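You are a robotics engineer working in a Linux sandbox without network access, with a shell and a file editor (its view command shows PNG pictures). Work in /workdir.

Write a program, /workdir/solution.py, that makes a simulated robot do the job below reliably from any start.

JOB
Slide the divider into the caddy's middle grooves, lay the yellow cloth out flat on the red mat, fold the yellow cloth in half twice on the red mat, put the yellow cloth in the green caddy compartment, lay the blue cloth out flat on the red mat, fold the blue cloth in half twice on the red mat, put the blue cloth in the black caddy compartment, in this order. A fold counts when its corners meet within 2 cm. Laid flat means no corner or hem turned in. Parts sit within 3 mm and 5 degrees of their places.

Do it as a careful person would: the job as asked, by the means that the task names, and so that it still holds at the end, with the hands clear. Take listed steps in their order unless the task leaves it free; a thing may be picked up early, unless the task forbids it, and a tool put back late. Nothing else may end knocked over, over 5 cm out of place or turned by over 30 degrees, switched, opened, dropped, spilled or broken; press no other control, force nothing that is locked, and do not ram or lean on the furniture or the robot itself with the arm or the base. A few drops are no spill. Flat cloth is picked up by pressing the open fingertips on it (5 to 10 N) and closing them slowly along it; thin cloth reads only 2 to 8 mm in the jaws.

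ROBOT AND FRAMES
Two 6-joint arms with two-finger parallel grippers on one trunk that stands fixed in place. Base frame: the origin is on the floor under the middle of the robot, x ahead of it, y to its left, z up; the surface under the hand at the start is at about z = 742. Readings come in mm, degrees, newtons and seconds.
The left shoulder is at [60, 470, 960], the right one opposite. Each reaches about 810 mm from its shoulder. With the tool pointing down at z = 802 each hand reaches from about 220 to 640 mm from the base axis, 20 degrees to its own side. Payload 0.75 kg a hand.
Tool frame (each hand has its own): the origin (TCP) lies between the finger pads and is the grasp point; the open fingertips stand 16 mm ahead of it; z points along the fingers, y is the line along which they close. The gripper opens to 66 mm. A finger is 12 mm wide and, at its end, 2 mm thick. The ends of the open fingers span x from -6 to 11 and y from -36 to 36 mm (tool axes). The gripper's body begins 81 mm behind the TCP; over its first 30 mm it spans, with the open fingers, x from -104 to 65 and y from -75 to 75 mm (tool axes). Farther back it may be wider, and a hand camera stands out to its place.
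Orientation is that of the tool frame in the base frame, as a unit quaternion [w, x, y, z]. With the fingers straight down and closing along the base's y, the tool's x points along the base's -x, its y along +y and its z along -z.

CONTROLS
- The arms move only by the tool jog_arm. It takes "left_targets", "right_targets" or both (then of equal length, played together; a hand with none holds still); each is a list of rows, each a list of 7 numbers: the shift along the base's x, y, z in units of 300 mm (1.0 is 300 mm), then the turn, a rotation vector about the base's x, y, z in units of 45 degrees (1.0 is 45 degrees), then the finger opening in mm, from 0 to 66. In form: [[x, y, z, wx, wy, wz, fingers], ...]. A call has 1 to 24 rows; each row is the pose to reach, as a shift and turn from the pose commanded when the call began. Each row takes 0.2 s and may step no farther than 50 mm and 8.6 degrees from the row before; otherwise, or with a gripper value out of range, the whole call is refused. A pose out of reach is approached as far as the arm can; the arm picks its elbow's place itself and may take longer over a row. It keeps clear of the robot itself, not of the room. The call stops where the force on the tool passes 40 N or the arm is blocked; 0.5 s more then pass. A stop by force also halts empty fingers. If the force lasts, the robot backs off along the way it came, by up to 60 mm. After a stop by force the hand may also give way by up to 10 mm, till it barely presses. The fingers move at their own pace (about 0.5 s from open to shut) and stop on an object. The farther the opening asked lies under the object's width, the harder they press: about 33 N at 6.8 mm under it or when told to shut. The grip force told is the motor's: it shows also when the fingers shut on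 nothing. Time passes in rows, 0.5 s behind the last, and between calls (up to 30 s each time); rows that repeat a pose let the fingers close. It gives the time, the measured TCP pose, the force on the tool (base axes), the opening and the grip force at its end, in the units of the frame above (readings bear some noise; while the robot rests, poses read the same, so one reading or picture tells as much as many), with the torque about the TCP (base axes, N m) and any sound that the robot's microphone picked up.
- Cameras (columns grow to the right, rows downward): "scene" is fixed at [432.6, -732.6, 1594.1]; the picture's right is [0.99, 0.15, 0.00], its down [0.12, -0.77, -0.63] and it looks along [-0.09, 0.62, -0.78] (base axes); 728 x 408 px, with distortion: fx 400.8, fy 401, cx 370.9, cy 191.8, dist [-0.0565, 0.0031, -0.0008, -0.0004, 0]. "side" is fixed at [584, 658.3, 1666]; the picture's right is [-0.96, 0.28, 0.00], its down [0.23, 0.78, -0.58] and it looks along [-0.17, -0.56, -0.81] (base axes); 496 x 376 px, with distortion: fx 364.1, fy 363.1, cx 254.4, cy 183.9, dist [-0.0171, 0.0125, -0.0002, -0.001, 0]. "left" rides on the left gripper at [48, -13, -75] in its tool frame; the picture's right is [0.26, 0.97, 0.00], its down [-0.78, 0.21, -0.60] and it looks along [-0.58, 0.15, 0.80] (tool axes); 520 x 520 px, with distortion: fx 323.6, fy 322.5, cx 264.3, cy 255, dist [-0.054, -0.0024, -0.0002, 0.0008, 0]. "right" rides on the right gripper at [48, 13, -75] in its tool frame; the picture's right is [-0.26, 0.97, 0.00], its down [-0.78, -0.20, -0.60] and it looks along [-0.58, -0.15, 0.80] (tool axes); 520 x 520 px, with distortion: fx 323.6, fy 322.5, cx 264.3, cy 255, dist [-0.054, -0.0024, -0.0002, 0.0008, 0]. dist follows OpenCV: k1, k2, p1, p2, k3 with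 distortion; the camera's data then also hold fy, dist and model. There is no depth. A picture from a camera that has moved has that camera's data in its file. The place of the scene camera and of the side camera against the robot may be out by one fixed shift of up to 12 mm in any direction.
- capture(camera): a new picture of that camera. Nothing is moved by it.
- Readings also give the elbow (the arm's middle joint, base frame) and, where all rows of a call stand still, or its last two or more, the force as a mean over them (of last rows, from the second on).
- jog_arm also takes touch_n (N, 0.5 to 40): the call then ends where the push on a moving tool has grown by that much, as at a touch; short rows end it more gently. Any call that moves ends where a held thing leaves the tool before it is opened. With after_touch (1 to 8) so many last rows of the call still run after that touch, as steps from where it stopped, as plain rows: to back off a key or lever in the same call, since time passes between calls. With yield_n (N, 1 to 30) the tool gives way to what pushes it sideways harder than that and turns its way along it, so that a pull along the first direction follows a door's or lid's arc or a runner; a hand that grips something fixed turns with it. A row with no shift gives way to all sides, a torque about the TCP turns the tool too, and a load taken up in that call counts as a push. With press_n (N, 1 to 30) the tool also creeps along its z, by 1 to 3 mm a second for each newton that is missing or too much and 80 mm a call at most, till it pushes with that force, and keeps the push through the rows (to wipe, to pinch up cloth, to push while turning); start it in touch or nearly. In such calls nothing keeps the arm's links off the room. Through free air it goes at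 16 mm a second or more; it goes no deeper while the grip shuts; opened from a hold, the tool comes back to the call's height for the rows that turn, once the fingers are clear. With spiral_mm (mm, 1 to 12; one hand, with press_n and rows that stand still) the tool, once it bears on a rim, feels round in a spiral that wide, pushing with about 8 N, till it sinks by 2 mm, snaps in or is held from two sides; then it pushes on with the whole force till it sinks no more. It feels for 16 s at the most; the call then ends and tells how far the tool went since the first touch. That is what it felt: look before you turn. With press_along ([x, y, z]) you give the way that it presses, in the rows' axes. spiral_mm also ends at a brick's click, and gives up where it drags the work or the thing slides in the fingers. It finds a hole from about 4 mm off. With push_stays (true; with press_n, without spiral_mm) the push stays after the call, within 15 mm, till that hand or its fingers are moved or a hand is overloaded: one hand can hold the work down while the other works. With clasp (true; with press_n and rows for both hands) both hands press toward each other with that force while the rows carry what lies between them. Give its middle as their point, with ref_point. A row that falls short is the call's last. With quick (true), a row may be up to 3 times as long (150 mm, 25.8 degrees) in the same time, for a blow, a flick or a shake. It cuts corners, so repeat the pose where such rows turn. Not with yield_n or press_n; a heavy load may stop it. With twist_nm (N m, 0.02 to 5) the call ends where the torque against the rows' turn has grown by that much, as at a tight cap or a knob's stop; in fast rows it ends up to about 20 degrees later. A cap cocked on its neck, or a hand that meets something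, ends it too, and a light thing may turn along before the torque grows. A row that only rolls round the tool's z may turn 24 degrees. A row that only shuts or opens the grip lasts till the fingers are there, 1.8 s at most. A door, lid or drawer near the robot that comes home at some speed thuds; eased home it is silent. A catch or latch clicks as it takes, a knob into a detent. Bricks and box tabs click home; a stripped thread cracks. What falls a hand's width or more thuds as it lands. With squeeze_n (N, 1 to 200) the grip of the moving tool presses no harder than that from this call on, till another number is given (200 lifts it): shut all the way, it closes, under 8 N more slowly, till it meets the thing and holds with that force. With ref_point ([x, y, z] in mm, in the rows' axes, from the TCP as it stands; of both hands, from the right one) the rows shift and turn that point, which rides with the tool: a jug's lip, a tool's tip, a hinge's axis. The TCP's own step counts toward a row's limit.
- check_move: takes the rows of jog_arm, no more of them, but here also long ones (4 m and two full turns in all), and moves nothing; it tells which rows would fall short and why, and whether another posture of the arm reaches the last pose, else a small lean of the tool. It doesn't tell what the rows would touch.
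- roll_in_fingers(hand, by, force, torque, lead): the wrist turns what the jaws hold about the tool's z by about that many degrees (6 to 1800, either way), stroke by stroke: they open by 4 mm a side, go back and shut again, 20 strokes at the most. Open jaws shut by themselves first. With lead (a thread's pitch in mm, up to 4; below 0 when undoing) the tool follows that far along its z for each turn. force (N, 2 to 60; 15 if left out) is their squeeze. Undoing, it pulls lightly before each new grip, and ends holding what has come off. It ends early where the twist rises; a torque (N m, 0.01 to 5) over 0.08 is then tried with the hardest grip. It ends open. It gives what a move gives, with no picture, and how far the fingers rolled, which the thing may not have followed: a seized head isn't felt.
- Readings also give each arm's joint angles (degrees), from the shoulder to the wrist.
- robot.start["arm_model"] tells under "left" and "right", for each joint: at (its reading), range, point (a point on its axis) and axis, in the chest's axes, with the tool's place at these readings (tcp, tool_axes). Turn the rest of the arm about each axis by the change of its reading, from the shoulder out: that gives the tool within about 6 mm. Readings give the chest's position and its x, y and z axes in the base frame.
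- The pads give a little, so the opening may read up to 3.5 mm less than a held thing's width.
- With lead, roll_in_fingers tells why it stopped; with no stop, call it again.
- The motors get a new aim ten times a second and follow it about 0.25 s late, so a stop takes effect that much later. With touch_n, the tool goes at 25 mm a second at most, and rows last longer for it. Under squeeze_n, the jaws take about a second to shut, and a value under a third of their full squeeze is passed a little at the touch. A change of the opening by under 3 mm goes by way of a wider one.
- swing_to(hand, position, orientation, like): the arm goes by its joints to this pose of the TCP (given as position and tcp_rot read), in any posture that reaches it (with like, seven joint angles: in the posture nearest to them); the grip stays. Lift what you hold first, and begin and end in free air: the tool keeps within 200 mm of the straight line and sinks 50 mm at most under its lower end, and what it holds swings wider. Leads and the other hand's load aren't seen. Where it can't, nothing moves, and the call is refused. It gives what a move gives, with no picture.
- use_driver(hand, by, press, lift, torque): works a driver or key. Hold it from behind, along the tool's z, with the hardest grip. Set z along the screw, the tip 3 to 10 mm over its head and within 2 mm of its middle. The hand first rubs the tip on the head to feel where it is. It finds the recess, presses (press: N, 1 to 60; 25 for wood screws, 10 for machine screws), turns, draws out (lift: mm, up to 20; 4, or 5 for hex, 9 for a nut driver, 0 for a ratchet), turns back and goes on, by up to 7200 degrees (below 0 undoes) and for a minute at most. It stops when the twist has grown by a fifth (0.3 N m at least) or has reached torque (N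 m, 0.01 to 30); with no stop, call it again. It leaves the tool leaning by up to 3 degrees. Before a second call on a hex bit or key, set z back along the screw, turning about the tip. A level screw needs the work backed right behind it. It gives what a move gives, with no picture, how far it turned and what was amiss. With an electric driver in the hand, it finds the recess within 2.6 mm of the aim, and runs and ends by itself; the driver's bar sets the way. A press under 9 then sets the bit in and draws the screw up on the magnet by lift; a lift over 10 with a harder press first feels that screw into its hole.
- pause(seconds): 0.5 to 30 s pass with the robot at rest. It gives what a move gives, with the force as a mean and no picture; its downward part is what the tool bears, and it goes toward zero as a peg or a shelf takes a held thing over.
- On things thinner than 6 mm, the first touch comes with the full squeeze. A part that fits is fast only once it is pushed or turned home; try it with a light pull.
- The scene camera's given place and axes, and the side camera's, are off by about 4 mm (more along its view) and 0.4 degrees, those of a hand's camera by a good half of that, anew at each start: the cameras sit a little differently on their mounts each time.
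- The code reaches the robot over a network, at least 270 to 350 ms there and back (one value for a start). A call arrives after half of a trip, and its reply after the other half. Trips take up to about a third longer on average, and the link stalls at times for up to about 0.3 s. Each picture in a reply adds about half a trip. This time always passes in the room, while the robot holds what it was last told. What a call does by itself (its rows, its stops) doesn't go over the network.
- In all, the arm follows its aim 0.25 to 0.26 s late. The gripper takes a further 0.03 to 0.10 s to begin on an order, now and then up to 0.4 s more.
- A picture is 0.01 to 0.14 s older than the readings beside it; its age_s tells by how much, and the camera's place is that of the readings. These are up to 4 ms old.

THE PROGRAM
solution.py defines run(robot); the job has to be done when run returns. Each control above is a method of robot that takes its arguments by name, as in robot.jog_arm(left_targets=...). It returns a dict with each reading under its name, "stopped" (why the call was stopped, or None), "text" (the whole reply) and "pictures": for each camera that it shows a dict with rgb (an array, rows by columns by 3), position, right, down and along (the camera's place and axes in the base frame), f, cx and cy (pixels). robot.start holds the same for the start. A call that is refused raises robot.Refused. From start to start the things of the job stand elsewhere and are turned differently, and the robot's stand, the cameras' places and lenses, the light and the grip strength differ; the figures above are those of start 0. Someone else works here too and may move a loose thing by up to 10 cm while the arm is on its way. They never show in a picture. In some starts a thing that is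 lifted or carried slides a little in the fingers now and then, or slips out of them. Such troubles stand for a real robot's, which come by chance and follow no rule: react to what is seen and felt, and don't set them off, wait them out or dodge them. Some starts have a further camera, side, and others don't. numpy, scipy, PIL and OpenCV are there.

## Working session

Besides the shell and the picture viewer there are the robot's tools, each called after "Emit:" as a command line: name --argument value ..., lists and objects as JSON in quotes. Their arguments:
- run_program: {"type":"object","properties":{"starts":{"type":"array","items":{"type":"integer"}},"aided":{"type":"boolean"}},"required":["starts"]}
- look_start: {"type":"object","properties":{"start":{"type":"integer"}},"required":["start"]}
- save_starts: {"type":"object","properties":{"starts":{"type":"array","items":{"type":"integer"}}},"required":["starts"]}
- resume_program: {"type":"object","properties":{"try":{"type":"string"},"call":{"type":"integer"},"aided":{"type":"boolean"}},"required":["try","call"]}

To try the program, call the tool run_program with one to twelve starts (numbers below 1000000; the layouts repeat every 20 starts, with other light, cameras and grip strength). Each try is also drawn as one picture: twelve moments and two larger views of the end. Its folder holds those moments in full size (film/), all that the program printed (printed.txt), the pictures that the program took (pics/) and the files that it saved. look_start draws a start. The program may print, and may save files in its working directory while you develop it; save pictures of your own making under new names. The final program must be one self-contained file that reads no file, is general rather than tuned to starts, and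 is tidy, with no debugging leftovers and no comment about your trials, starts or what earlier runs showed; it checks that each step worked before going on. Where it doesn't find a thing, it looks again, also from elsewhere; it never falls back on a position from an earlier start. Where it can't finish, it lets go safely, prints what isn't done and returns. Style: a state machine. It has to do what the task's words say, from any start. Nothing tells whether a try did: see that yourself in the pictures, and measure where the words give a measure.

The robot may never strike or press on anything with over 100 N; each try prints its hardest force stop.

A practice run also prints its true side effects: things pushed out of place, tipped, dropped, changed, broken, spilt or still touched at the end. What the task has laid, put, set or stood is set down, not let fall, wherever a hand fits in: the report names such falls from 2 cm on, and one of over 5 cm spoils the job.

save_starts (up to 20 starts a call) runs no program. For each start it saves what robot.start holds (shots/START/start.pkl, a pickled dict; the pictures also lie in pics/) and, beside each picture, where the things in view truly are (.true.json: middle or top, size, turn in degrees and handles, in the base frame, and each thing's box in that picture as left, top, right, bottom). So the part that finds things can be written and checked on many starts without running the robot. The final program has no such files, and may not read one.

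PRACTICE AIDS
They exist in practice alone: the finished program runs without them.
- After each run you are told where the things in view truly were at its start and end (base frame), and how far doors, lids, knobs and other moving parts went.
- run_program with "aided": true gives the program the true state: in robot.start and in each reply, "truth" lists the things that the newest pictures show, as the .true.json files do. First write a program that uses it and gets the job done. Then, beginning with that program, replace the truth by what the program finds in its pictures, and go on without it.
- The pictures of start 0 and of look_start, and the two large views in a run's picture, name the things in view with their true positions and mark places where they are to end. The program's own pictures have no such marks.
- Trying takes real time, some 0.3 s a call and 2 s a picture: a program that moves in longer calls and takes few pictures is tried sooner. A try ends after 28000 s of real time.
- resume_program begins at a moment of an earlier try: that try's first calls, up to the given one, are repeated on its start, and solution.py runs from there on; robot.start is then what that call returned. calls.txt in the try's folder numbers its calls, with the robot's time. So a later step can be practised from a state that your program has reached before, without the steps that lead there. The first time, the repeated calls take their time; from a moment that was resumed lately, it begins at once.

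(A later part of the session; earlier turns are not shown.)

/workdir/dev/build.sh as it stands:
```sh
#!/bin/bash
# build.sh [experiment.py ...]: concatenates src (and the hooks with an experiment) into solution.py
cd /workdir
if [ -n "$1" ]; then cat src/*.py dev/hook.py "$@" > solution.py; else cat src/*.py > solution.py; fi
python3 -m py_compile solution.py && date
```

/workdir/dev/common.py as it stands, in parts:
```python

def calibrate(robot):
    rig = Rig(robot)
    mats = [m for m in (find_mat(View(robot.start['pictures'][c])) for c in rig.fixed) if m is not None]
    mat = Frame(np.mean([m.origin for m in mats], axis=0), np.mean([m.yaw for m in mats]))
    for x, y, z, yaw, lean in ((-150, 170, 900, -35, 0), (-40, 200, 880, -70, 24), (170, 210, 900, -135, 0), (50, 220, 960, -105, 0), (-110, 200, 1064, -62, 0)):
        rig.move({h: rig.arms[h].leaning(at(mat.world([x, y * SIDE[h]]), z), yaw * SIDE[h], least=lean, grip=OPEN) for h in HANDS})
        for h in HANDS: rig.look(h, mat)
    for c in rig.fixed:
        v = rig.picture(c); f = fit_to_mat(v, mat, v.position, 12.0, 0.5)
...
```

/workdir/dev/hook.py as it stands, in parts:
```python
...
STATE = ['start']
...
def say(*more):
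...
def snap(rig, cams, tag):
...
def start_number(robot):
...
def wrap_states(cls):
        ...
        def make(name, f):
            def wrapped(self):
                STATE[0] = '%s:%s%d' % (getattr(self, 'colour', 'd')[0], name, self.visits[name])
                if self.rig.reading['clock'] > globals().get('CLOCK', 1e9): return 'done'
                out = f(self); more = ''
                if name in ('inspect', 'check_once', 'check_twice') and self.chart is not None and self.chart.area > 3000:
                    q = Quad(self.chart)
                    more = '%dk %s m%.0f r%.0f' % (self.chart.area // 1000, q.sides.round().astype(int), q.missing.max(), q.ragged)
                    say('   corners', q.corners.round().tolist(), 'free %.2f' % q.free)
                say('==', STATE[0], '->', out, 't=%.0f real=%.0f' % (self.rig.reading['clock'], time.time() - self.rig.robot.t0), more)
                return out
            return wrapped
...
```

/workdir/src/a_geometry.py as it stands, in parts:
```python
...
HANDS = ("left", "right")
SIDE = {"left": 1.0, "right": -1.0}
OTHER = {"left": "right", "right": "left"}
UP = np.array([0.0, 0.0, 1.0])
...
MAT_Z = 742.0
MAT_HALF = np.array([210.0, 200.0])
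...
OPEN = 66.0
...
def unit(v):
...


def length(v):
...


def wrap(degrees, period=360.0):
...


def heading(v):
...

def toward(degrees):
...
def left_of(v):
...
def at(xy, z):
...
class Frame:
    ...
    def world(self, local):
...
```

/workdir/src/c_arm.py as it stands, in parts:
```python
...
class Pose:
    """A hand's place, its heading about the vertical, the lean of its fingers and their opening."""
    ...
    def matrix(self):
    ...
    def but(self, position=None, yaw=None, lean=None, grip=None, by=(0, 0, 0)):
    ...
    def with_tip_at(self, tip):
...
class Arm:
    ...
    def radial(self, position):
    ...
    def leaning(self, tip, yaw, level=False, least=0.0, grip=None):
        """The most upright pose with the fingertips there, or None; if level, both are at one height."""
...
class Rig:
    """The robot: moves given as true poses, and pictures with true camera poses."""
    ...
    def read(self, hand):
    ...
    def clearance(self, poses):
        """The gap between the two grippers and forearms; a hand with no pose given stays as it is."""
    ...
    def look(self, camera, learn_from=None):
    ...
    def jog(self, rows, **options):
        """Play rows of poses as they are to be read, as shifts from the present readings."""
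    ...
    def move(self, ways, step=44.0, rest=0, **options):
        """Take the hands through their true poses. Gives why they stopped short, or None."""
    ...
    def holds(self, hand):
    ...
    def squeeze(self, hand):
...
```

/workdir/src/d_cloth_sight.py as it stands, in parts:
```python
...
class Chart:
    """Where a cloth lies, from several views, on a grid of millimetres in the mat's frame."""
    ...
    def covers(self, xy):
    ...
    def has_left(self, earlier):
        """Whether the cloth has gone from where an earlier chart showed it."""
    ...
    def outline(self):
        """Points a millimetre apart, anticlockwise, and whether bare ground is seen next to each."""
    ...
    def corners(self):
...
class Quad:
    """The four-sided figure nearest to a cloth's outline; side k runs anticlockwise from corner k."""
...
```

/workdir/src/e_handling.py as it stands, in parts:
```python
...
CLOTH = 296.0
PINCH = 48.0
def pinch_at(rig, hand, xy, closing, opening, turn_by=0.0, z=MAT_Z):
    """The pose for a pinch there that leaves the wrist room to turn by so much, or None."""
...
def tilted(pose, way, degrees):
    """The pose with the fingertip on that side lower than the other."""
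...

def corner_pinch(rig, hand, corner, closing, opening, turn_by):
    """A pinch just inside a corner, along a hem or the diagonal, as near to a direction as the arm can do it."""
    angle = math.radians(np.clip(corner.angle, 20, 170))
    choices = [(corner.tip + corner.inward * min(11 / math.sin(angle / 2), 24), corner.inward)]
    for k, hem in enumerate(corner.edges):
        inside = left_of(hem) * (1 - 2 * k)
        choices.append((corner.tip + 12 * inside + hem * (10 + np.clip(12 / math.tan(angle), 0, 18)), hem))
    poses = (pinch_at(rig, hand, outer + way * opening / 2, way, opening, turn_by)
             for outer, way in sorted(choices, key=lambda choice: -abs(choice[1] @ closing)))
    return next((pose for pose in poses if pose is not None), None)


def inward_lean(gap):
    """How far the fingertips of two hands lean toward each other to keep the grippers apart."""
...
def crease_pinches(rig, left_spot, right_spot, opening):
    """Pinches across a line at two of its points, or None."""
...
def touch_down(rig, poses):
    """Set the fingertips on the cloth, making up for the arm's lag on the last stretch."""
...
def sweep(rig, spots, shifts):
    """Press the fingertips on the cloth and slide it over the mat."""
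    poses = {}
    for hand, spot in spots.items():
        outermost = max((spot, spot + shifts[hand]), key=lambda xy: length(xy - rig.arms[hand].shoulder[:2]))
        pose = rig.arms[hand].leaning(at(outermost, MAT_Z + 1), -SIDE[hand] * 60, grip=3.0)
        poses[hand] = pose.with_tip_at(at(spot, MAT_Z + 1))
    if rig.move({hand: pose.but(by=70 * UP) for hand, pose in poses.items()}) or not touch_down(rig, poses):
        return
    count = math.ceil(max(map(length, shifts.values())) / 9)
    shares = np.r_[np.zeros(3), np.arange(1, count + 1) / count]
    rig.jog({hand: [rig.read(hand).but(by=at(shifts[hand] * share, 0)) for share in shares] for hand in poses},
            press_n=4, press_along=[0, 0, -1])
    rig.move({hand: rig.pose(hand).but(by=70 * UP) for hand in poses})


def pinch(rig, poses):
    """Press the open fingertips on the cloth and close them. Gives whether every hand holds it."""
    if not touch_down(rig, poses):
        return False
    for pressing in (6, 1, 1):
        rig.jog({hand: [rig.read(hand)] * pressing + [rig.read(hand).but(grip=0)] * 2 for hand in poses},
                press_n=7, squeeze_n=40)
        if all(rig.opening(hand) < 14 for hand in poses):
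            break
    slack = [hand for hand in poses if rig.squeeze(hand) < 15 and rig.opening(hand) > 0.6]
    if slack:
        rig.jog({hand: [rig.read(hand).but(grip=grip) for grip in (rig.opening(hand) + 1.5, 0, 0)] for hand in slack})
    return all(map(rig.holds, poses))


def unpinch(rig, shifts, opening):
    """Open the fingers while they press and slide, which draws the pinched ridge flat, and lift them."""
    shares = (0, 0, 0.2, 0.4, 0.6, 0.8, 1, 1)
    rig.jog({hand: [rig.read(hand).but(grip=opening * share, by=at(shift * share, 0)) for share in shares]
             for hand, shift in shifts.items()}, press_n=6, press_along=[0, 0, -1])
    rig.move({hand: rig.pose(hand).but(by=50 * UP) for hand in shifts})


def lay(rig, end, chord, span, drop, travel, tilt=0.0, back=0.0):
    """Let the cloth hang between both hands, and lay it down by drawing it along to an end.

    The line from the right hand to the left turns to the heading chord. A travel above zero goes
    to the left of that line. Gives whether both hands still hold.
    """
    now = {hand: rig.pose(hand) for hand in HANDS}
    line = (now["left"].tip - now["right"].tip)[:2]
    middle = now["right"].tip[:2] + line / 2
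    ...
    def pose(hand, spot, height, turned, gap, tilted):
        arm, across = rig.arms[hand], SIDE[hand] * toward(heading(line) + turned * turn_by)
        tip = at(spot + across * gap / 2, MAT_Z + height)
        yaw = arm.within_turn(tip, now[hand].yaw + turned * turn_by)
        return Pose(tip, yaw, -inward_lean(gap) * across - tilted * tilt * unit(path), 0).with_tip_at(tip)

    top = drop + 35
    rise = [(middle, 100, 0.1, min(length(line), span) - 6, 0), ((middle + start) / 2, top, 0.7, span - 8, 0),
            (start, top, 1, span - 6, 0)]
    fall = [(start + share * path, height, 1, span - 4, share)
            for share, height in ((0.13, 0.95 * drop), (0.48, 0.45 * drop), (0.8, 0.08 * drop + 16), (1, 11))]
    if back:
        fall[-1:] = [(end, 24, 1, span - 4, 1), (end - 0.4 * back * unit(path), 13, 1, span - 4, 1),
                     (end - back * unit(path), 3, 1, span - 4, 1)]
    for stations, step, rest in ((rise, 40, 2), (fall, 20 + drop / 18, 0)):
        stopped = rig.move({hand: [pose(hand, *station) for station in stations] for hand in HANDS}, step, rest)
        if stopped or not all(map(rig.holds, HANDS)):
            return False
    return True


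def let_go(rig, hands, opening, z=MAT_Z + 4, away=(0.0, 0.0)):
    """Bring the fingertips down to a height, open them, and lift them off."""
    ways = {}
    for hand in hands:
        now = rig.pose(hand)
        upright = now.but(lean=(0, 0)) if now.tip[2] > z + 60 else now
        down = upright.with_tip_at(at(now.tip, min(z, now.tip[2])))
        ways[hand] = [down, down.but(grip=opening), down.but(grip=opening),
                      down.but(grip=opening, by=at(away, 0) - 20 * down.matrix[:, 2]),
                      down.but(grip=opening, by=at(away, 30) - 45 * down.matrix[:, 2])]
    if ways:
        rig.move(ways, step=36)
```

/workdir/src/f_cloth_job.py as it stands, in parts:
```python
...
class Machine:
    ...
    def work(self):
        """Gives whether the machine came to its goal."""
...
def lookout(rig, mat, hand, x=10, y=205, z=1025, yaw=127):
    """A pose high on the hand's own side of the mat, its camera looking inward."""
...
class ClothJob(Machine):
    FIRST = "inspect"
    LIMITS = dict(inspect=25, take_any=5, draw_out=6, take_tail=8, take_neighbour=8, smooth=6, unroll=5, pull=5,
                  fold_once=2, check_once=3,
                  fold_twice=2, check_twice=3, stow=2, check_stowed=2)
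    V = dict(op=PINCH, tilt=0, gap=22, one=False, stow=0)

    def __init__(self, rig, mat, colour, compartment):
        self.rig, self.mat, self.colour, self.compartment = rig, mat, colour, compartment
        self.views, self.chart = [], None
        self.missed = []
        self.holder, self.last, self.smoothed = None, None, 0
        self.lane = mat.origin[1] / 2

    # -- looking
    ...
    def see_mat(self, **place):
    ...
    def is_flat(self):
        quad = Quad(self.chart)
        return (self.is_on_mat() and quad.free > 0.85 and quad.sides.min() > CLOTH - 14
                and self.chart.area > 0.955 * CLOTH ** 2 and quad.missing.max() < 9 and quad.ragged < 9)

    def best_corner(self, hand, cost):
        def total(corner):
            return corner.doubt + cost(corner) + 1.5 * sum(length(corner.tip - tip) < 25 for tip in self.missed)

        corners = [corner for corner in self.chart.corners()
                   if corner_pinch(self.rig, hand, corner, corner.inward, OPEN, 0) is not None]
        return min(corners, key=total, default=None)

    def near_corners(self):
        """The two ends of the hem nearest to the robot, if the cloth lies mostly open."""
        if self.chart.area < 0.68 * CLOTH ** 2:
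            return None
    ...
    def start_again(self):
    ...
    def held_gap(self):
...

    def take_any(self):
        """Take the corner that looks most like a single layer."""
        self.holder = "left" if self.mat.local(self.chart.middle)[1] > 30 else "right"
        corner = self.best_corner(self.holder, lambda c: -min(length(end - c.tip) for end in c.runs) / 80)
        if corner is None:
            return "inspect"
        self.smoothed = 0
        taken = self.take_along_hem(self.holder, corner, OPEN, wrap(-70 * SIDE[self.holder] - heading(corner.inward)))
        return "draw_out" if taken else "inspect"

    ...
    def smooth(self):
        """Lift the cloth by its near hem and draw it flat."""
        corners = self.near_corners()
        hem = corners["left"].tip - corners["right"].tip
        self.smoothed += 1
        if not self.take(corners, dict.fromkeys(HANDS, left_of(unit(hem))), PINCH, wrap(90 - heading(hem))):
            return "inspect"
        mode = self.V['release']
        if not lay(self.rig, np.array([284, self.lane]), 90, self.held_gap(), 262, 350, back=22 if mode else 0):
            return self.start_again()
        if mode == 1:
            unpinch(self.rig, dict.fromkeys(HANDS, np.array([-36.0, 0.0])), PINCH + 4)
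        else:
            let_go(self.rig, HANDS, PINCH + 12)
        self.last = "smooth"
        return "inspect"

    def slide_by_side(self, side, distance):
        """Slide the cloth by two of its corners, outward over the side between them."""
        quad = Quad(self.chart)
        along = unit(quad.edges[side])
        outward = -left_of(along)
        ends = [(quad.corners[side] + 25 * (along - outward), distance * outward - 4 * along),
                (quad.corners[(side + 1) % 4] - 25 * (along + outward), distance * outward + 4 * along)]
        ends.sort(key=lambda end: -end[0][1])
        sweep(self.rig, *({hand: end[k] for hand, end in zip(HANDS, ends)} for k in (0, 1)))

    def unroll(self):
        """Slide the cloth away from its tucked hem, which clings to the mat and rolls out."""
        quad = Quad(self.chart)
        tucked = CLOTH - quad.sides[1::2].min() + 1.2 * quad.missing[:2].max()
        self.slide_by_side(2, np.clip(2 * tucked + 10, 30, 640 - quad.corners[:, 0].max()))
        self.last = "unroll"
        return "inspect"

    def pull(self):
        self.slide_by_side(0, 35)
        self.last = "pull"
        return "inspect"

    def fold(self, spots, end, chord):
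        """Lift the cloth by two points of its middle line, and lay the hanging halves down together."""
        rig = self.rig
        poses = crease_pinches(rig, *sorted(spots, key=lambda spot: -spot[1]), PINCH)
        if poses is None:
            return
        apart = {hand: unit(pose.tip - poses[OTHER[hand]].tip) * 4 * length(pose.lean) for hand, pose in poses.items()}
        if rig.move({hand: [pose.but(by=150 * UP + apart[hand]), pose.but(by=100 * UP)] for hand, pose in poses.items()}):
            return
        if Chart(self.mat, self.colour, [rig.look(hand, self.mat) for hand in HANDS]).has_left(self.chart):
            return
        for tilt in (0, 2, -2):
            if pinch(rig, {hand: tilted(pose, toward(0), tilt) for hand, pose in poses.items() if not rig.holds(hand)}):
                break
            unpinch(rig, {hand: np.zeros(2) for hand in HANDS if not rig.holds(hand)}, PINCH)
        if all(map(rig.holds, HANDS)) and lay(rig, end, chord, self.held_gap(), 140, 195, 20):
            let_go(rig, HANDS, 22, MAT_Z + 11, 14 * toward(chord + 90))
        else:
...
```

```bash
cd /workdir
python3 - <<'E'
import re
p='src/e_handling.py'; s=open(p).read()
s=s.replace('''def corner_pinch(rig''','''def edge_pinch(rig, hand, edge, inward, bite, tilt, turn_by=0.0):
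    """A pinch with one fingertip on the mat, which takes all the layers at an edge, or None."""
    opening = bite + 13
    pose = pinch_at(rig, hand, edge + inward * (bite - opening / 2), inward, opening, turn_by)
    return pose and tilted(pose, -inward, tilt)


def corner_pinch(rig''')
s=s.replace('''    count = math.ceil(max(map(length, shifts.values())) / 9)
    shares = np.r_[np.zeros(3), np.arange(1, count + 1) / count]
    rig.jog({hand: [rig.read(hand).but(by=at(shifts[hand] * share, 0)) for share in shares] for hand in poses},
            press_n=4, press_along=[0, 0, -1])
    rig.move({hand: rig.pose(hand).but(by=70 * UP) for hand in poses})
''','''    count = math.ceil(max(map(length, shifts.values())) / 9)
    rows = {}
    for hand, shift in shifts.items():
        sideways = toward(rig.arms[hand].radial(spots[hand]) + 90)
        lag = 13 * sideways * np.sign(sideways @ shift)
        rows[hand] = [rig.read(hand)] * 3 + [rig.read(hand).but(by=at(shift * k / count + lag * min(k / 2, 1), 0))
                                             for k in range(1, count + 1)]
    rig.jog(rows, press_n=4, press_along=[0, 0, -1])
    rig.move({hand: rig.pose(hand).but(by=70 * UP) for hand in poses})
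''')
a=s.index('def pinch(rig'); b=s.index('def unpinch')
s=s[:a]+'''V = dict(stepwise=True)


def pinch(rig, poses, shifts=None):
    """Press the open fingertips on the cloth and close them, shifting meanwhile. Gives whether all hold it."""
    if not touch_down(rig, poses):
        return False
    if shifts or V["stepwise"]:
        shares = np.r_[np.zeros(6), np.arange(1, 7) / 6, 1, 1]
        rig.jog({hand: [rig.read(hand).but(grip=pose.grip * (1 - share), by=share * at((shifts or {}).get(hand, (0, 0)), 0))
                        for share in shares] for hand, pose in poses.items()},
                press_n=7, press_along=[0, 0, -1], squeeze_n=40)
    else:
        rig.jog({hand: [rig.read(hand)] * 6 + [rig.read(hand).but(grip=0)] * 2 for hand in poses}, press_n=7, squeeze_n=40)
    for _ in range(2):
        if any(rig.opening(hand) > 7 for hand in poses):
            rig.jog({hand: [rig.read(hand)] * 2 for hand in poses}, press_n=7, press_along=[0, 0, -1])
    slack = [hand for hand in poses if rig.squeeze(hand) < 15 and rig.opening(hand) > 0.6]
    if slack:
        rig.jog({hand: [rig.read(hand).but(grip=grip) for grip in (rig.opening(hand) + 1.5, 0, 0)] for hand in slack})
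    return all(map(rig.holds, poses))


'''+s[b:]
s=s.replace("def lay(rig, end, chord, span, drop, travel, tilt=0.0, back=0.0):","def lay(rig, end, chord, span, drop, travel, tilt=0.0, leans=None):")
s=s.replace("        return Pose(tip, yaw, -inward_lean(gap) * across - tilted","        lean = leans[hand] if leans else inward_lean(gap)\n        return Pose(tip, yaw, -lean * across - tilted")
a=s.index("    if back:\n"); b=s.index("    for stations, step, rest")
s=s[:a]+s[b:]
open(p,'w').write(s)

p='src/d_cloth_sight.py'; s=open(p).read()
s+='''

class Folded:
    """A folded cloth's four tips, numbered like a Quad's corners, and the middles of its edges."""

    def __init__(self, chart):
        points, free = chart.outline()
        (x, y), self.size, angle = cv2.minAreaRect(points.astype(np.float32))
        ways = [toward(wrap(angle, 90) + 135 + 90 * k) for k in range(4)]
        places = [int(np.argmax(points @ way)) for way in ways]
        self.tips = points[places]
        self.sides = np.linalg.norm(np.roll(self.tips, -1, axis=0) - self.tips, axis=1)
        self.middles, self.inwards, self.bulges = [], [], []
        for start, end in zip(places, np.roll(places, -1)):
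            edge = np.roll(points, -start, axis=0)[:(end - start) % len(points) + 1]
            along = unit(edge[-1] - edge[0])
            self.middles.append(edge[np.argmin(np.abs((edge - (edge[0] + edge[-1]) / 2) @ along))])
            self.inwards.append(left_of(along))
            self.bulges.append(float(np.abs((edge - edge[0]) @ left_of(along)).max()))
        self.free = float(free.mean())
'''
open(p,'w').write(s)

p='src/f_cloth_job.py'; s=open(p).read()
s=s.replace("    V = dict(op=PINCH, tilt=0, gap=22, one=False, stow=0)\n","")
a=s.index("        quad = Quad(self.chart)\n        last, self.last"); b=s.index("    def take_any")
s=s[:a]+'''        quad = Quad(self.chart)
        last, self.last = self.last, None
        if self.is_flat():
            return "fold_once"
        if self.near_corners() is None:
            return "take_any"
        if last == "smooth":
            return "unroll"
        if last == "unroll" and self.chart.area > 0.88 * CLOTH ** 2:
            return "pull"
        if last == "pull" and self.chart.area > 0.93 * CLOTH ** 2 and self.slid < 2:
            return "unroll"
        return "smooth" if self.smoothed < 3 and quad.sides[0] > CLOTH - 60 else "take_any"

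'''+s[b:]
a=s.index("        mode = self.V['release']"); b=s.index("    def slide_by_side")
s=s[:a]+'''        if not lay(self.rig, np.array([284, self.lane]), 90, self.held_gap(), 262, 350):
            return self.start_again()
        let_go(self.rig, HANDS, PINCH + 12)
        self.last, self.slid = "smooth", 0
        return "inspect"

    def shortfall(self):
        """By how much the cloth is shorter than it should be from its near hem to its far one."""
        quad = Quad(self.chart)
        lines = np.linspace(quad.corners[0], quad.corners[1], 31)[1:-1]
        steps = np.arange(-40, 360)[:, None] * unit(quad.middles[2] - quad.middles[0])
        return CLOTH - min(self.chart.covers(start + steps).sum() for start in lines[1:-1])

'''+s[b:]
a=s.index("    def slide_by_side"); 
s=s[:a]+'''    def slide_by_side(self, side, distance):
        """Slide the cloth by two of its corners, outward over the side between them."""
        shape = Folded(self.chart)
        outward = -shape.inwards[side]
        along = left_of(outward)
        ends = [(shape.tips[side] + 24 * (along - outward), distance * outward - 5 * along),
                (shape.tips[(side + 1) % 4] - 24 * (along + outward), distance * outward + 5 * along)]
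        ends.sort(key=lambda end: -end[0][1])
        sweep(self.rig, *({hand: end[k] for hand, end in zip(HANDS, ends)} for k in (0, 1)))

    def unroll(self):
        """Slide the cloth away from its tucked hem, which clings to the mat and rolls out."""
        room = 640 - self.chart.outline()[0][:, 0].max()
        self.slide_by_side(2, max(min(2 * self.shortfall() + 10, room), 20))
        self.last, self.slid = "unroll", self.slid + 1
        return "inspect"

    def pull(self):
        """Slide the cloth back, which draws the last wrinkles out."""
        reaches = self.chart.outline()[0][:, 0]
        wanted = max(2 * self.shortfall() + 10, reaches.max() - self.mat.origin[0] - MAT_HALF[0] + 30)
        self.slide_by_side(0, max(min(wanted, reaches.min() - 265), 20))
        self.last = "pull"
        return "inspect"

    def pinch_crease(self, poses, shifts=None):
        """Come down on two points of a middle line and pinch them. Gives whether both are held."""
        rig = self.rig
        apart = {hand: unit(pose.tip - poses[OTHER[hand]].tip) * 3 * max(length(p.lean) for p in poses.values())
                 for hand, pose in poses.items()}
        if rig.move({hand: [pose.but(by=150 * UP + apart[hand]), pose.but(by=100 * UP)] for hand, pose in poses.items()}):
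            return False
        if Chart(self.mat, self.colour, [rig.look(hand, self.mat) for hand in HANDS]).has_left(self.chart):
            return False
        for tilt in (0, 2, -2):
            if pinch(rig, {hand: tilted(pose, toward(0), tilt * (hand not in (shifts or {})))
                           for hand, pose in poses.items() if not rig.holds(hand)}, shifts):
                return True
            unpinch(rig, {hand: np.zeros(2) for hand in HANDS if not rig.holds(hand)}, PINCH)
        return False

    def fold_once(self):
        """Lift the cloth by the ends of its middle line, and lay the hanging halves down together."""
        quad = Quad(self.chart)
        right, left = quad.middles[1::2] + unit(quad.edges[1]) * V['offset'] / 2
        inward = 12 * unit(left - right)
        poses = crease_pinches(self.rig, left - inward, right + inward, PINCH)
        end = np.array([self.mat.origin[0] / 2 + 220, 100])
        if not (poses and self.pinch_crease(poses) and lay(self.rig, end, 8, self.held_gap() + V['stretch'], 140, 195, 20)):
            return self.start_again()
        let_go(self.rig, HANDS, 22, MAT_Z + 11, 14 * toward(98))
        return "check_once"

    def check_once(self):
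        if not self.see_mat():
            return "inspect"
        sides = Folded(self.chart).sides
        return "fold_twice" if sides[::2].max() < 170 and sides[1::2].min() > 255 else "inspect"

    def fold_twice(self):
        """The same across the doubled cloth, whose open side is taken by its edge."""
        rig, shape = self.rig, Folded(self.chart)
        hem, crease = shape.middles[1], shape.middles[3]
        inward = unit(crease - hem)
        end = np.array([V['end'], -10])
        if V['offset']:
            poses = crease_pinches(rig, crease - 20 * inward, hem + 5 * inward, PINCH)
            if not (poses and self.pinch_crease(poses) and lay(rig, end, 90, self.held_gap() + 4, 140, 195, 20)):
                return self.start_again()
            let_go(rig, HANDS, 22, MAT_Z + 11, (-14, 0))
            return "check_twice"
        right = edge_pinch(rig, "right", hem, inward, V['bite'], V['tilt'])
        if right is None:
            return "inspect"
        shift, tip = inward * (right.grip / 2 + 5), at(crease - 20 * inward, MAT_Z + 3)
        for lean in range(18, 40, 3):
            left = Pose(tip, heading(inward), -lean * inward, PINCH).with_tip_at(tip)
            if rig.clearance({"left": left, "right": right.but(by=at(shift, 0))}) > 6:
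                break
        span = length(crease - hem) - 20 - V['bite']
        leans = {"left": V['leans'][0], "right": V['leans'][1]}
        if not (self.pinch_crease({"left": left, "right": right}, {"right": shift})
                and lay(rig, end, 90, span + 4, 140, V['travel'], 15, leans)):
            return self.start_again()
        let_go(rig, HANDS, 22, MAT_Z + 10, (-10, 0), 22)
        return "check_twice"

    def check_twice(self):
        if not self.see_mat(x=0, y=150, z=930, yaw=90):
            return "inspect"
        return "stow" if Folded(self.chart).sides.max() < 200 else "inspect"

    def stow(self):
        """Lift the packet by the middle of its last crease, and lay it into the compartment."""
        rig, shape = self.rig, Folded(self.chart)
        side = V['side']
        edge, inward = shape.middles[side], shape.inwards[side]
        turn_by = wrap(V['way'] - heading(-inward))
        pose = edge_pinch(rig, "right", edge, inward, 30, 7, turn_by)
        if pose is None or rig.move({"left": lookout(rig, self.mat, "left"), "right": pose.but(by=100 * UP)}):
            return "done"
        if not pinch(rig, {"right": pose}, {"right": inward * (pose.grip / 2 + 4)}):
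            let_go(rig, ["right"], PINCH)
            return "check_twice"
        now, way = rig.pose("right"), toward(V['way'])

        def station(along, height, tilt=0):
            tip = at(self.compartment + along * way, 747 + height)
            return Pose(tip, now.yaw + turn_by, -tilt * way, 0).with_tip_at(tip)

        start = -140 if V['comb'] else -80
        rig.move({"right": [now.but(by=at(inward * 25, 90), lean=(0, 0)), now.but(by=at(inward * 50, 190), lean=(0, 0)),
                            station(start, 190)]}, step=34, rest=2)
        rig.move({"right": [station(start, 135), station(-65, 122), station(0, 60, 10), station(40, 24, 20), station(58, 14, 20)]}, step=22)
        let_go(rig, ["right"], 26, 747 + 12, 8 * way)
        return "check_stowed"

    def check_stowed(self):
        rig = self.rig
        rig.move({"right": rig.arms["right"].leaning(at(self.compartment + [0, -75], 900), 90, grip=OPEN)})
        rig.look("right")
        return "done"
'''
s=s.replace("self.holder, self.last, self.smoothed = None, None, 0","self.holder, self.last, self.smoothed, self.slid = None, None, 0, 0")
s=s.replace("quad.sides.min() > CLOTH - 14","quad.sides.min() > CLOTH - 11").replace("0.955 * CLOTH","0.965 * CLOTH")
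open(p,'w').write(s)

p='src/e_handling.py'; s=open(p).read()
a=s.index("def let_go")
s=s[:a]+'''def let_go(rig, hands, opening, z=MAT_Z + 4, away=(0.0, 0.0), outward=0.0):
    """Bring the fingertips down to a height, open them, and draw them out of the cloth."""
    ways = {}
    for hand in hands:
        now = rig.pose(hand)
        upright = now.but(lean=(0, 0)) if now.tip[2] > z + 60 else now
        down = upright.with_tip_at(at(now.tip, min(z, now.tip[2])))
        aside = at(np.add(away, (0, SIDE[hand] * outward)), 0)
        ways[hand] = [down, down.but(grip=opening), down.but(grip=opening),
                      down.but(grip=opening, by=aside - (20 - outward / 2) * down.matrix[:, 2]),
                      down.but(grip=opening, by=aside + 30 * UP - 45 * down.matrix[:, 2])]
    if ways:
        rig.move(ways, step=36)
'''
open(p,'w').write(s)
p='dev/hook.py'; s=open(p).read()
s=s.replace("""                    q = Quad(self.chart)
                    more = '%dk %s m%.0f r%.0f' % (self.chart.area // 1000, q.sides.round().astype(int), q.missing.max(), q.ragged)
""","""                    q = Quad(self.chart)
                    more = '%dk %s m%.0f r%.0f' % (self.chart.area // 1000, q.sides.round().astype(int), q.missing.max(), q.ragged)
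                    if name != 'inspect':
                        fo = Folded(self.chart); more = '%.1fk %s b%s' % (self.chart.area / 1000, fo.sides.round().astype(int), np.round(fo.bulges).astype(int))
""")
s=s.replace("if self.rig.reading['clock'] > globals().get('CLOCK', 1e9): return 'done'","if self.rig.reading['clock'] > globals().get('CLOCK', 1e9) + (100 if re.search('fold|check|stow', name) else 0): return 'done'")
open(p,'w').write(s)
E
cat > dev/watch.py <<'E'

_let_go = let_go
def let_go(rig, hands, *a, **k):
    if any(s in STATE[0] for s in ('fold_twice', 'stow')) and hands: snap(rig, list(hands), 'held')
    _let_go(rig, hands, *a, **k)
_move = Rig.move
def wrapped(rig, ways, step=44.0, rest=0, **k):
    out = _move(rig, ways, step, rest, **k)
    if rest and any(s in STATE[0] for s in ('fold_twice', 'stow')): snap(rig, list(rig.fixed) + (['left'] if 'stow' in STATE[0] else []), 'hang')
    return out
Rig.move = wrapped
_pinch = pinch
def pinch(rig, poses, shifts=None):
    out = _pinch(rig, poses, shifts)
    say('PINCH', STATE[0], out, [(h, rig.opening(h), rig.squeeze(h)) for h in poses])
    if shifts: snap(rig, list(poses), 'shut')
    return out
def close_up(rig, tip, yaw):
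    pose = rig.arms['right'].leaning(at(tip - 40 * toward(yaw), 785), yaw, grip=OPEN)
    rig.move({'right': [pose.but(by=80 * UP), pose]}); snap(rig, ['right'], 'closeup')
    rig.move({'right': pose.but(by=80 * UP)})
def watching(name, tips):
    f = getattr(ClothJob, name)
    def wrapped(self):
        out = f(self)
        if self.chart.area > 3000:
            for k, yaw in tips: close_up(self.rig, Folded(self.chart).tips[k], yaw)
        return out
    setattr(ClothJob, name, wrapped)
watching('check_twice', [(2, 135)])
E
cat > dev/e11.py <<'E'

watching('check_once', [(1, 60), (2, 120)])
def experiment(robot):
    k = start_number(robot) % 12
    colour = 'blue' if k % 2 == 1 else 'yellow'
    V.update(stepwise=k % 4 < 2, offset=14 if k in (5, 10) else 0, stretch=[10, 16][k // 2 % 2], end=345,
             bite=[22, 32][k // 3 % 2], tilt=[8, 5][k // 6], leans=[(20, 38), (25, 25), (15, 45)][k % 3], travel=195,
             side=0, way=90, comb=k % 4 in (0, 3))
    global CLOCK; CLOCK = 270
    rig, mat = calibrate(robot)
    say('variant', colour, V)
    print(colour, ClothJob(rig, mat, colour, mat.world([5 + (108 if colour == 'blue' else -108), -405])).work())
E
cat dev/fake_states.py dev/fake.py
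```

```text
import sys; sys.path.insert(0,'/workdir/dev')
import fake, os
for i in map(int, sys.argv[1:]):
    d='/tmp/fake_start%d'%i; os.makedirs(d,exist_ok=True); os.chdir(d)
    if os.path.exists('trace.txt'): os.remove('trace.txt')
    g={'__name__':'solution'}; exec(compile(open('/workdir/solution.py').read(),'/workdir/solution.py','exec'),g)
    np=g['np']; cv2=g['cv2']
    R=lambda x0,x1,y0,y1:[(x0,y0),(x1,y0),(x1,y1),(x0,y1)]
    shapes={'inspect1':R(-150,-20,250,380),'take_any1':R(-150,-20,250,380),'take_tail1':[(-110,290),(-110,0),(-20,-60),(40,30)],'take_neighbour1':[(-120,-160),(90,40),(-120,240)],
      'inspect2':R(-70,200,-145,145),'smooth1':R(-70,200,-145,145),'inspect3':R(-124,140,-148,148),'inspect4':R(-100,176,-148,148),'inspect5':R(-124,172,-148,148),'fold_once1':R(-124,172,-148,148),'check_once1':R(-130,166,-40,108),'fold_twice1':R(-130,166,-40,108),'check_twice1':R(-65,83,-84,64)}
    def init(c, mat, colour, views, z=0):
        c.mat = mat; m = np.zeros(c.HIGH - c.LOW, np.uint8); p=np.array(shapes[g['STATE'][0][2:]])+[400,0]-mat.origin-c.LOW
        cv2.fillPoly(m,[p[:,::-1].round().astype(np.int32)],1); c.mask=m>0; c.bare = ~c.mask; c.area = c.mask.sum(); c.middle=mat.world(np.argwhere(c.mask).mean(axis=0) + c.LOW)
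    g['Chart'].__init__=init
    g['run'](fake.Fake(i)); print(); os.system('cut -c1-250 trace.txt | grep -E "%s"' % os.environ.get('G','==|Error'))
"""A kinematic stand-in that only checks the calls' form."""
import pickle, sys, os, numpy as np
from scipy.spatial.transform import Rotation as Rt
class Refused(Exception): pass
class Fake:
    Refused = Refused
    def __init__(s, i):
        import json, glob
        s.start = pickle.load(open(f'/workdir/shots/{i}/start.pkl', 'rb'))
        s.start['truth'] = json.load(open(f'/workdir/shots/{i}/pics/000_scene.true.json'))['things']
        s.r = {k: v for k, v in s.start.items() if k not in ('pictures', 'arm_model')}
    def capture(s, camera): return dict(pictures={camera: dict(s.start['pictures'][camera])}, stopped=None)
    def jog_arm(s, **kw):
        r = dict(s.r); ns = set()
        for h in ('left', 'right'):
            if h + '_targets' not in kw: continue
            T = np.array(kw[h + '_targets']); ns.add(len(T)); assert 1 <= len(T) <= 24
            P = np.vstack([np.zeros(3), T[:, :3] * 300]); R = Rt.from_rotvec(np.vstack([np.zeros(3), T[:, 3:6] * 45]), degrees=True)
            assert np.linalg.norm(np.diff(P, axis=0), axis=1).max() <= 50, 'step'
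            assert np.degrees((R[1:] * R[:-1].inv()).magnitude()).max() <= 8.6, np.degrees((R[1:] * R[:-1].inv()).magnitude())
            r[h + '_position'] = list(np.array(r[h + '_position']) + P[-1]); w, x, y, z = r[h + '_tcp_rot']
            x, y, z, w = (R[-1] * Rt.from_quat([x, y, z, w])).as_quat(); r[h + '_tcp_rot'] = [w, x, y, z]; r[h + '_opening'] = max(T[-1, 6], 1.3)
        assert len(ns) == 1
        r['clock'] += 0.85 + 0.2 * ns.pop(); s.r = r; r['text'] = ''
        for h in ('left', 'right'): r[h + '_gripper_force'] = 30
        return r
if __name__ == '__main__':
    for i in map(int, sys.argv[1:]):
        d = f'/tmp/fake_start{i}'; os.makedirs(d, exist_ok=True); os.chdir(d)
        if os.path.exists('trace.txt'): os.remove('trace.txt')
        g = {'__name__': 'solution'}; exec(compile(open('/workdir/solution.py').read(), '/workdir/solution.py', 'exec'), g)
        if os.environ.get('SQUARE'):
            def init(c, mat, colour, views, z=0):
                c.mat = mat; c.mask = np.zeros(c.HIGH - c.LOW, bool); x0, x1, y0, y1 = eval(os.environ['SQUARE']); c.mask[x0 - c.LOW[0]:x1 - c.LOW[0], y0 - c.LOW[1]:y1 - c.LOW[1]] = 1; c.bare = ~c.mask; c.area = c.mask.sum()
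            g['Chart'].__init__ = init
        g['run'](Fake(i))
        print(i, open('trace.txt').read().splitlines()[-1][:150])
```

```bash
cd /workdir; dev/build.sh dev/common.py dev/watch.py dev/e11.py; G="==|Error|File|MOVE|fold_twice1|stow1" python3 dev/fake_states.py 1 | cut -c1-260;  G="Error|File|MOVE|== .*(stow|twice)" python3 dev/fake_states.py 0 5 7 9 10
```

```text
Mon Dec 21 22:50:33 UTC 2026
== b:inspect1 -> take_any t=16 real=2 17k [131 131 131 131] m1 r1
== b:take_any1 -> draw_out t=29 real=3 
== b:draw_out1 -> take_tail t=46 real=3 
== b:take_tail1 -> take_neighbour t=69 real=4 
== b:take_neighbour1 -> inspect t=94 real=5 
== b:inspect2 -> smooth t=98 real=5 78k [291 271 291 271] m1 r1
== b:smooth1 -> inspect t=117 real=6 
== b:inspect3 -> unroll t=119 real=6 78k [297 265 297 265] m1 r1
== b:unroll1 -> inspect t=129 real=6 
== b:inspect4 -> pull t=132 real=6 82k [297 277 297 277] m1 r1
== b:pull1 -> inspect t=141 real=7 
== b:inspect5 -> fold_once t=143 real=7 88k [297 297 297 297] m1 r1
== b:fold_once1 -> check_once t=165 real=7 
== b:check_once1 -> fold_twice t=169 real=8 44.3k [148 295 147 295] b[1 1 1 1]
#111 b:fold_twice1 pinch_crease t=183.9 n24   | l tip[412.  174.5 927.5] aim[412.  174.5 927.5] yaw36 lean[  0. -18.] F[ 0. -0. -1.] o52.5 g30 | r tip[ 459.8 -100.5  884.6] aim[ 459.8 -100.5  884.6] yaw30 lean[5. 9.] F[-0.  1.  1.] o42.8 g30
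#112 b:fold_twice1 pinch_crease t=187.0 n11   | l tip[417.   88.7 844.4] aim[417.   88.7 844.4] yaw90 lean[  0. -24.] F[ 0. -0. -1.] o48.0 g30 | r tip[418.4 -36.2 843. ] aim[418.4 -36.2 843. ] yaw0 lean[-0.  8.] F[-0.  1.  1.] o35.0 g30
#115 b:fold_twice1 pinch_crease.pinch.pinch.touch_down t=188.4 n3   | l tip[417.1  88.8 764.4] aim[417.1  88.8 764.4] yaw90 lean[  0. -24.] F[ 0. -0. -1.] o48.0 g30 | r tip[418.4 -36.2 762.9] aim[418.4 -36.2 762.9] yaw0 lean[-0.  8.] F[-0.  1.  1.] o
#116 b:fold_twice1 pinch_crease.pinch.pinch.touch_down t=189.7 n2   | l tip[417.9  88.5 745.4] aim[417.9  88.5 745.4] yaw90 lean[  0. -24.] F[ 0. -0. -1.] o48.0 g30 | r tip[418.4 -36.1 743.9] aim[418.4 -36.1 743.9] yaw0 lean[-0.  8.] F[-0.  1.  1.] o
#117 b:fold_twice1 pinch_crease.pinch.pinch t=193.3 n14   | l tip[417.9  88.5 745.4] aim[417.9  88.5 745.4] yaw90 lean[  0. -24.] F[ 0. -0. -1.] o1.3 g30 | r tip[418.8 -13.7 743.7] aim[418.8 -13.7 743.7] yaw0 lean[0. 8.] F[-0.  1.  1.] o1.3 g30
PINCH b:fold_twice1 True [('left', 1.3, 30.0), ('right', 1.3, 30.0)]
#120 b:fold_twice1 lay t=196.2 n10   | l tip[539.4  42.1 916.7] aim[539.4  42.1 916.7] yaw90 lean[  5. -30.] F[ 0. -0. -1.] o1.3 g30 | r tip[540.  -62.5 916.9] aim[540.  -62.5 916.9] yaw-0 lean[ 3. 28.] F[-0.  1.  1.] o1.3 g30
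#123 b:fold_twice1 lay t=199.2 n11   | l tip[344.1  44.  752.3] aim[344.1  44.  752.3] yaw90 lean[ 15. -25.] F[ 0. -0. -1.] o1.3 g30 | r tip[344.9 -63.5 753. ] aim[344.9 -63.5 753. ] yaw-0 lean[15. 25.] F[-0.  1.  1.] o1.3 g30
#126 b:fold_twice1 let_go.let_go t=201.3 n6   | l tip[321.7  85.2 820.6] aim[321.7  85.2 820.6] yaw90 lean[ 15. -25.] F[ 0. -0. -1.] o22.0 g30 | r tip[ 323.4 -104.4  821.3] aim[ 323.4 -104.4  821.3] yaw-0 lean[15. 25.] F[-0.  1.  1.] o22.0 g30
== b:fold_twice1 -> check_twice t=201 real=9 
== b:check_twice1 -> stow t=208 real=9 22.2k [148 147 147 147] b[1 1 1 1]
#134 b:stow1  t=214.5 n7   | l tip[ 404.7  216.3 1024.8] aim[ 404.7  216.3 1024.8] yaw-127 lean[0. 0.] F[ 0. -0. -1.] o66.0 g30 | r tip[343.  -10.1 843. ] aim[343.  -10.1 843. ] yaw90 lean[ 7. -0.] F[-0.  1.  1.] o43.0 g30
#135 b:stow1 pinch.pinch.touch_down t=216.0 n3   | r tip[343.  -10.1 763. ] aim[343.  -10.1 763. ] yaw90 lean[ 7. -0.] F[-0.  1.  1.] o43.0 g30
#136 b:stow1 pinch.pinch.touch_down t=217.2 n2   | r tip[343.1 -10.1 744. ] aim[343.1 -10.1 744. ] yaw90 lean[ 7. -0.] F[-0.  1.  1.] o43.0 g30
#137 b:stow1 pinch.pinch t=220.9 n14   | r tip[368.4 -10.6 743.8] aim[368.4 -10.6 743.8] yaw90 lean[ 7. -0.] F[-0.  1.  1.] o1.3 g30
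PINCH b:stow1 True [('right', 1.3, 30.0)]
#139 b:stow1  t=226.3 n23   | r tip[ 506.6 -474.7  936.8] aim[ 506.6 -474.7  936.8] yaw-0 lean[-0.  0.] F[-0.  1.  1.] o1.3 g30
#143 b:stow1  t=229.8 n13   | r tip[ 506.6 -336.6  760.8] aim[ 506.6 -336.6  760.8] yaw-0 lean[ -0. -20.] F[-0.  1.  1.] o1.3 g30
#145 b:stow1 let_go.let_go t=231.8 n6   | r tip[ 506.6 -313.4  831.1] aim[ 506.6 -313.4  831.1] yaw-0 lean[ -0. -20.] F[-0.  1.  1.] o26.0 g30
== b:stow1 -> check_stowed t=232 real=10 
== b:check_stowed1 -> done t=235 real=10 
blue True

== y:check_once1 -> fold_twice t=167 real=8 44.3k [148 295 147 295] b[1 1 1 1]
== y:fold_twice1 -> check_twice t=200 real=9 
== y:check_twice1 -> stow t=207 real=9 22.2k [148 147 147 147] b[1 1 1 1]
== y:stow1 -> check_stowed t=231 real=10 
== y:check_stowed1 -> done t=234 real=10 
== b:check_once1 -> fold_twice t=166 real=8 44.3k [148 295 147 295] b[1 1 1 1]
== b:fold_twice1 -> check_twice t=198 real=10 
== b:check_twice1 -> stow t=205 real=10 22.2k [148 147 147 147] b[1 1 1 1]
== b:stow1 -> check_stowed t=229 real=10 
== b:check_stowed1 -> done t=233 real=11 
== b:check_once1 -> fold_twice t=161 real=8 44.3k [148 295 147 295] b[1 1 1 1]
== b:fold_twice1 -> check_twice t=193 real=9 
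== b:check_twice1 -> stow t=200 real=10 22.2k [148 147 147 147] b[1 1 1 1]
== b:stow1 -> check_stowed t=225 real=10 
== b:check_stowed1 -> done t=229 real=10 
== b:check_once1 -> fold_twice t=166 real=7 44.3k [148 295 147 295] b[1 1 1 1]
== b:fold_twice1 -> check_twice t=198 real=9 
== b:check_twice1 -> stow t=205 real=9 22.2k [148 147 147 147] b[1 1 1 1]
== b:stow1 -> check_stowed t=229 real=10 
== b:check_stowed1 -> done t=232 real=10 
== y:check_once1 -> fold_twice t=162 real=8 44.3k [148 295 147 295] b[1 1 1 1]
== y:fold_twice1 -> check_twice t=193 real=9 
== y:check_twice1 -> stow t=200 real=10 22.2k [148 147 147 147] b[1 1 1 1]
== y:stow1 -> check_stowed t=223 real=11 
== y:check_stowed1 -> done t=227 real=11 
yellow True

blue True

blue True

blue True

yellow True
```

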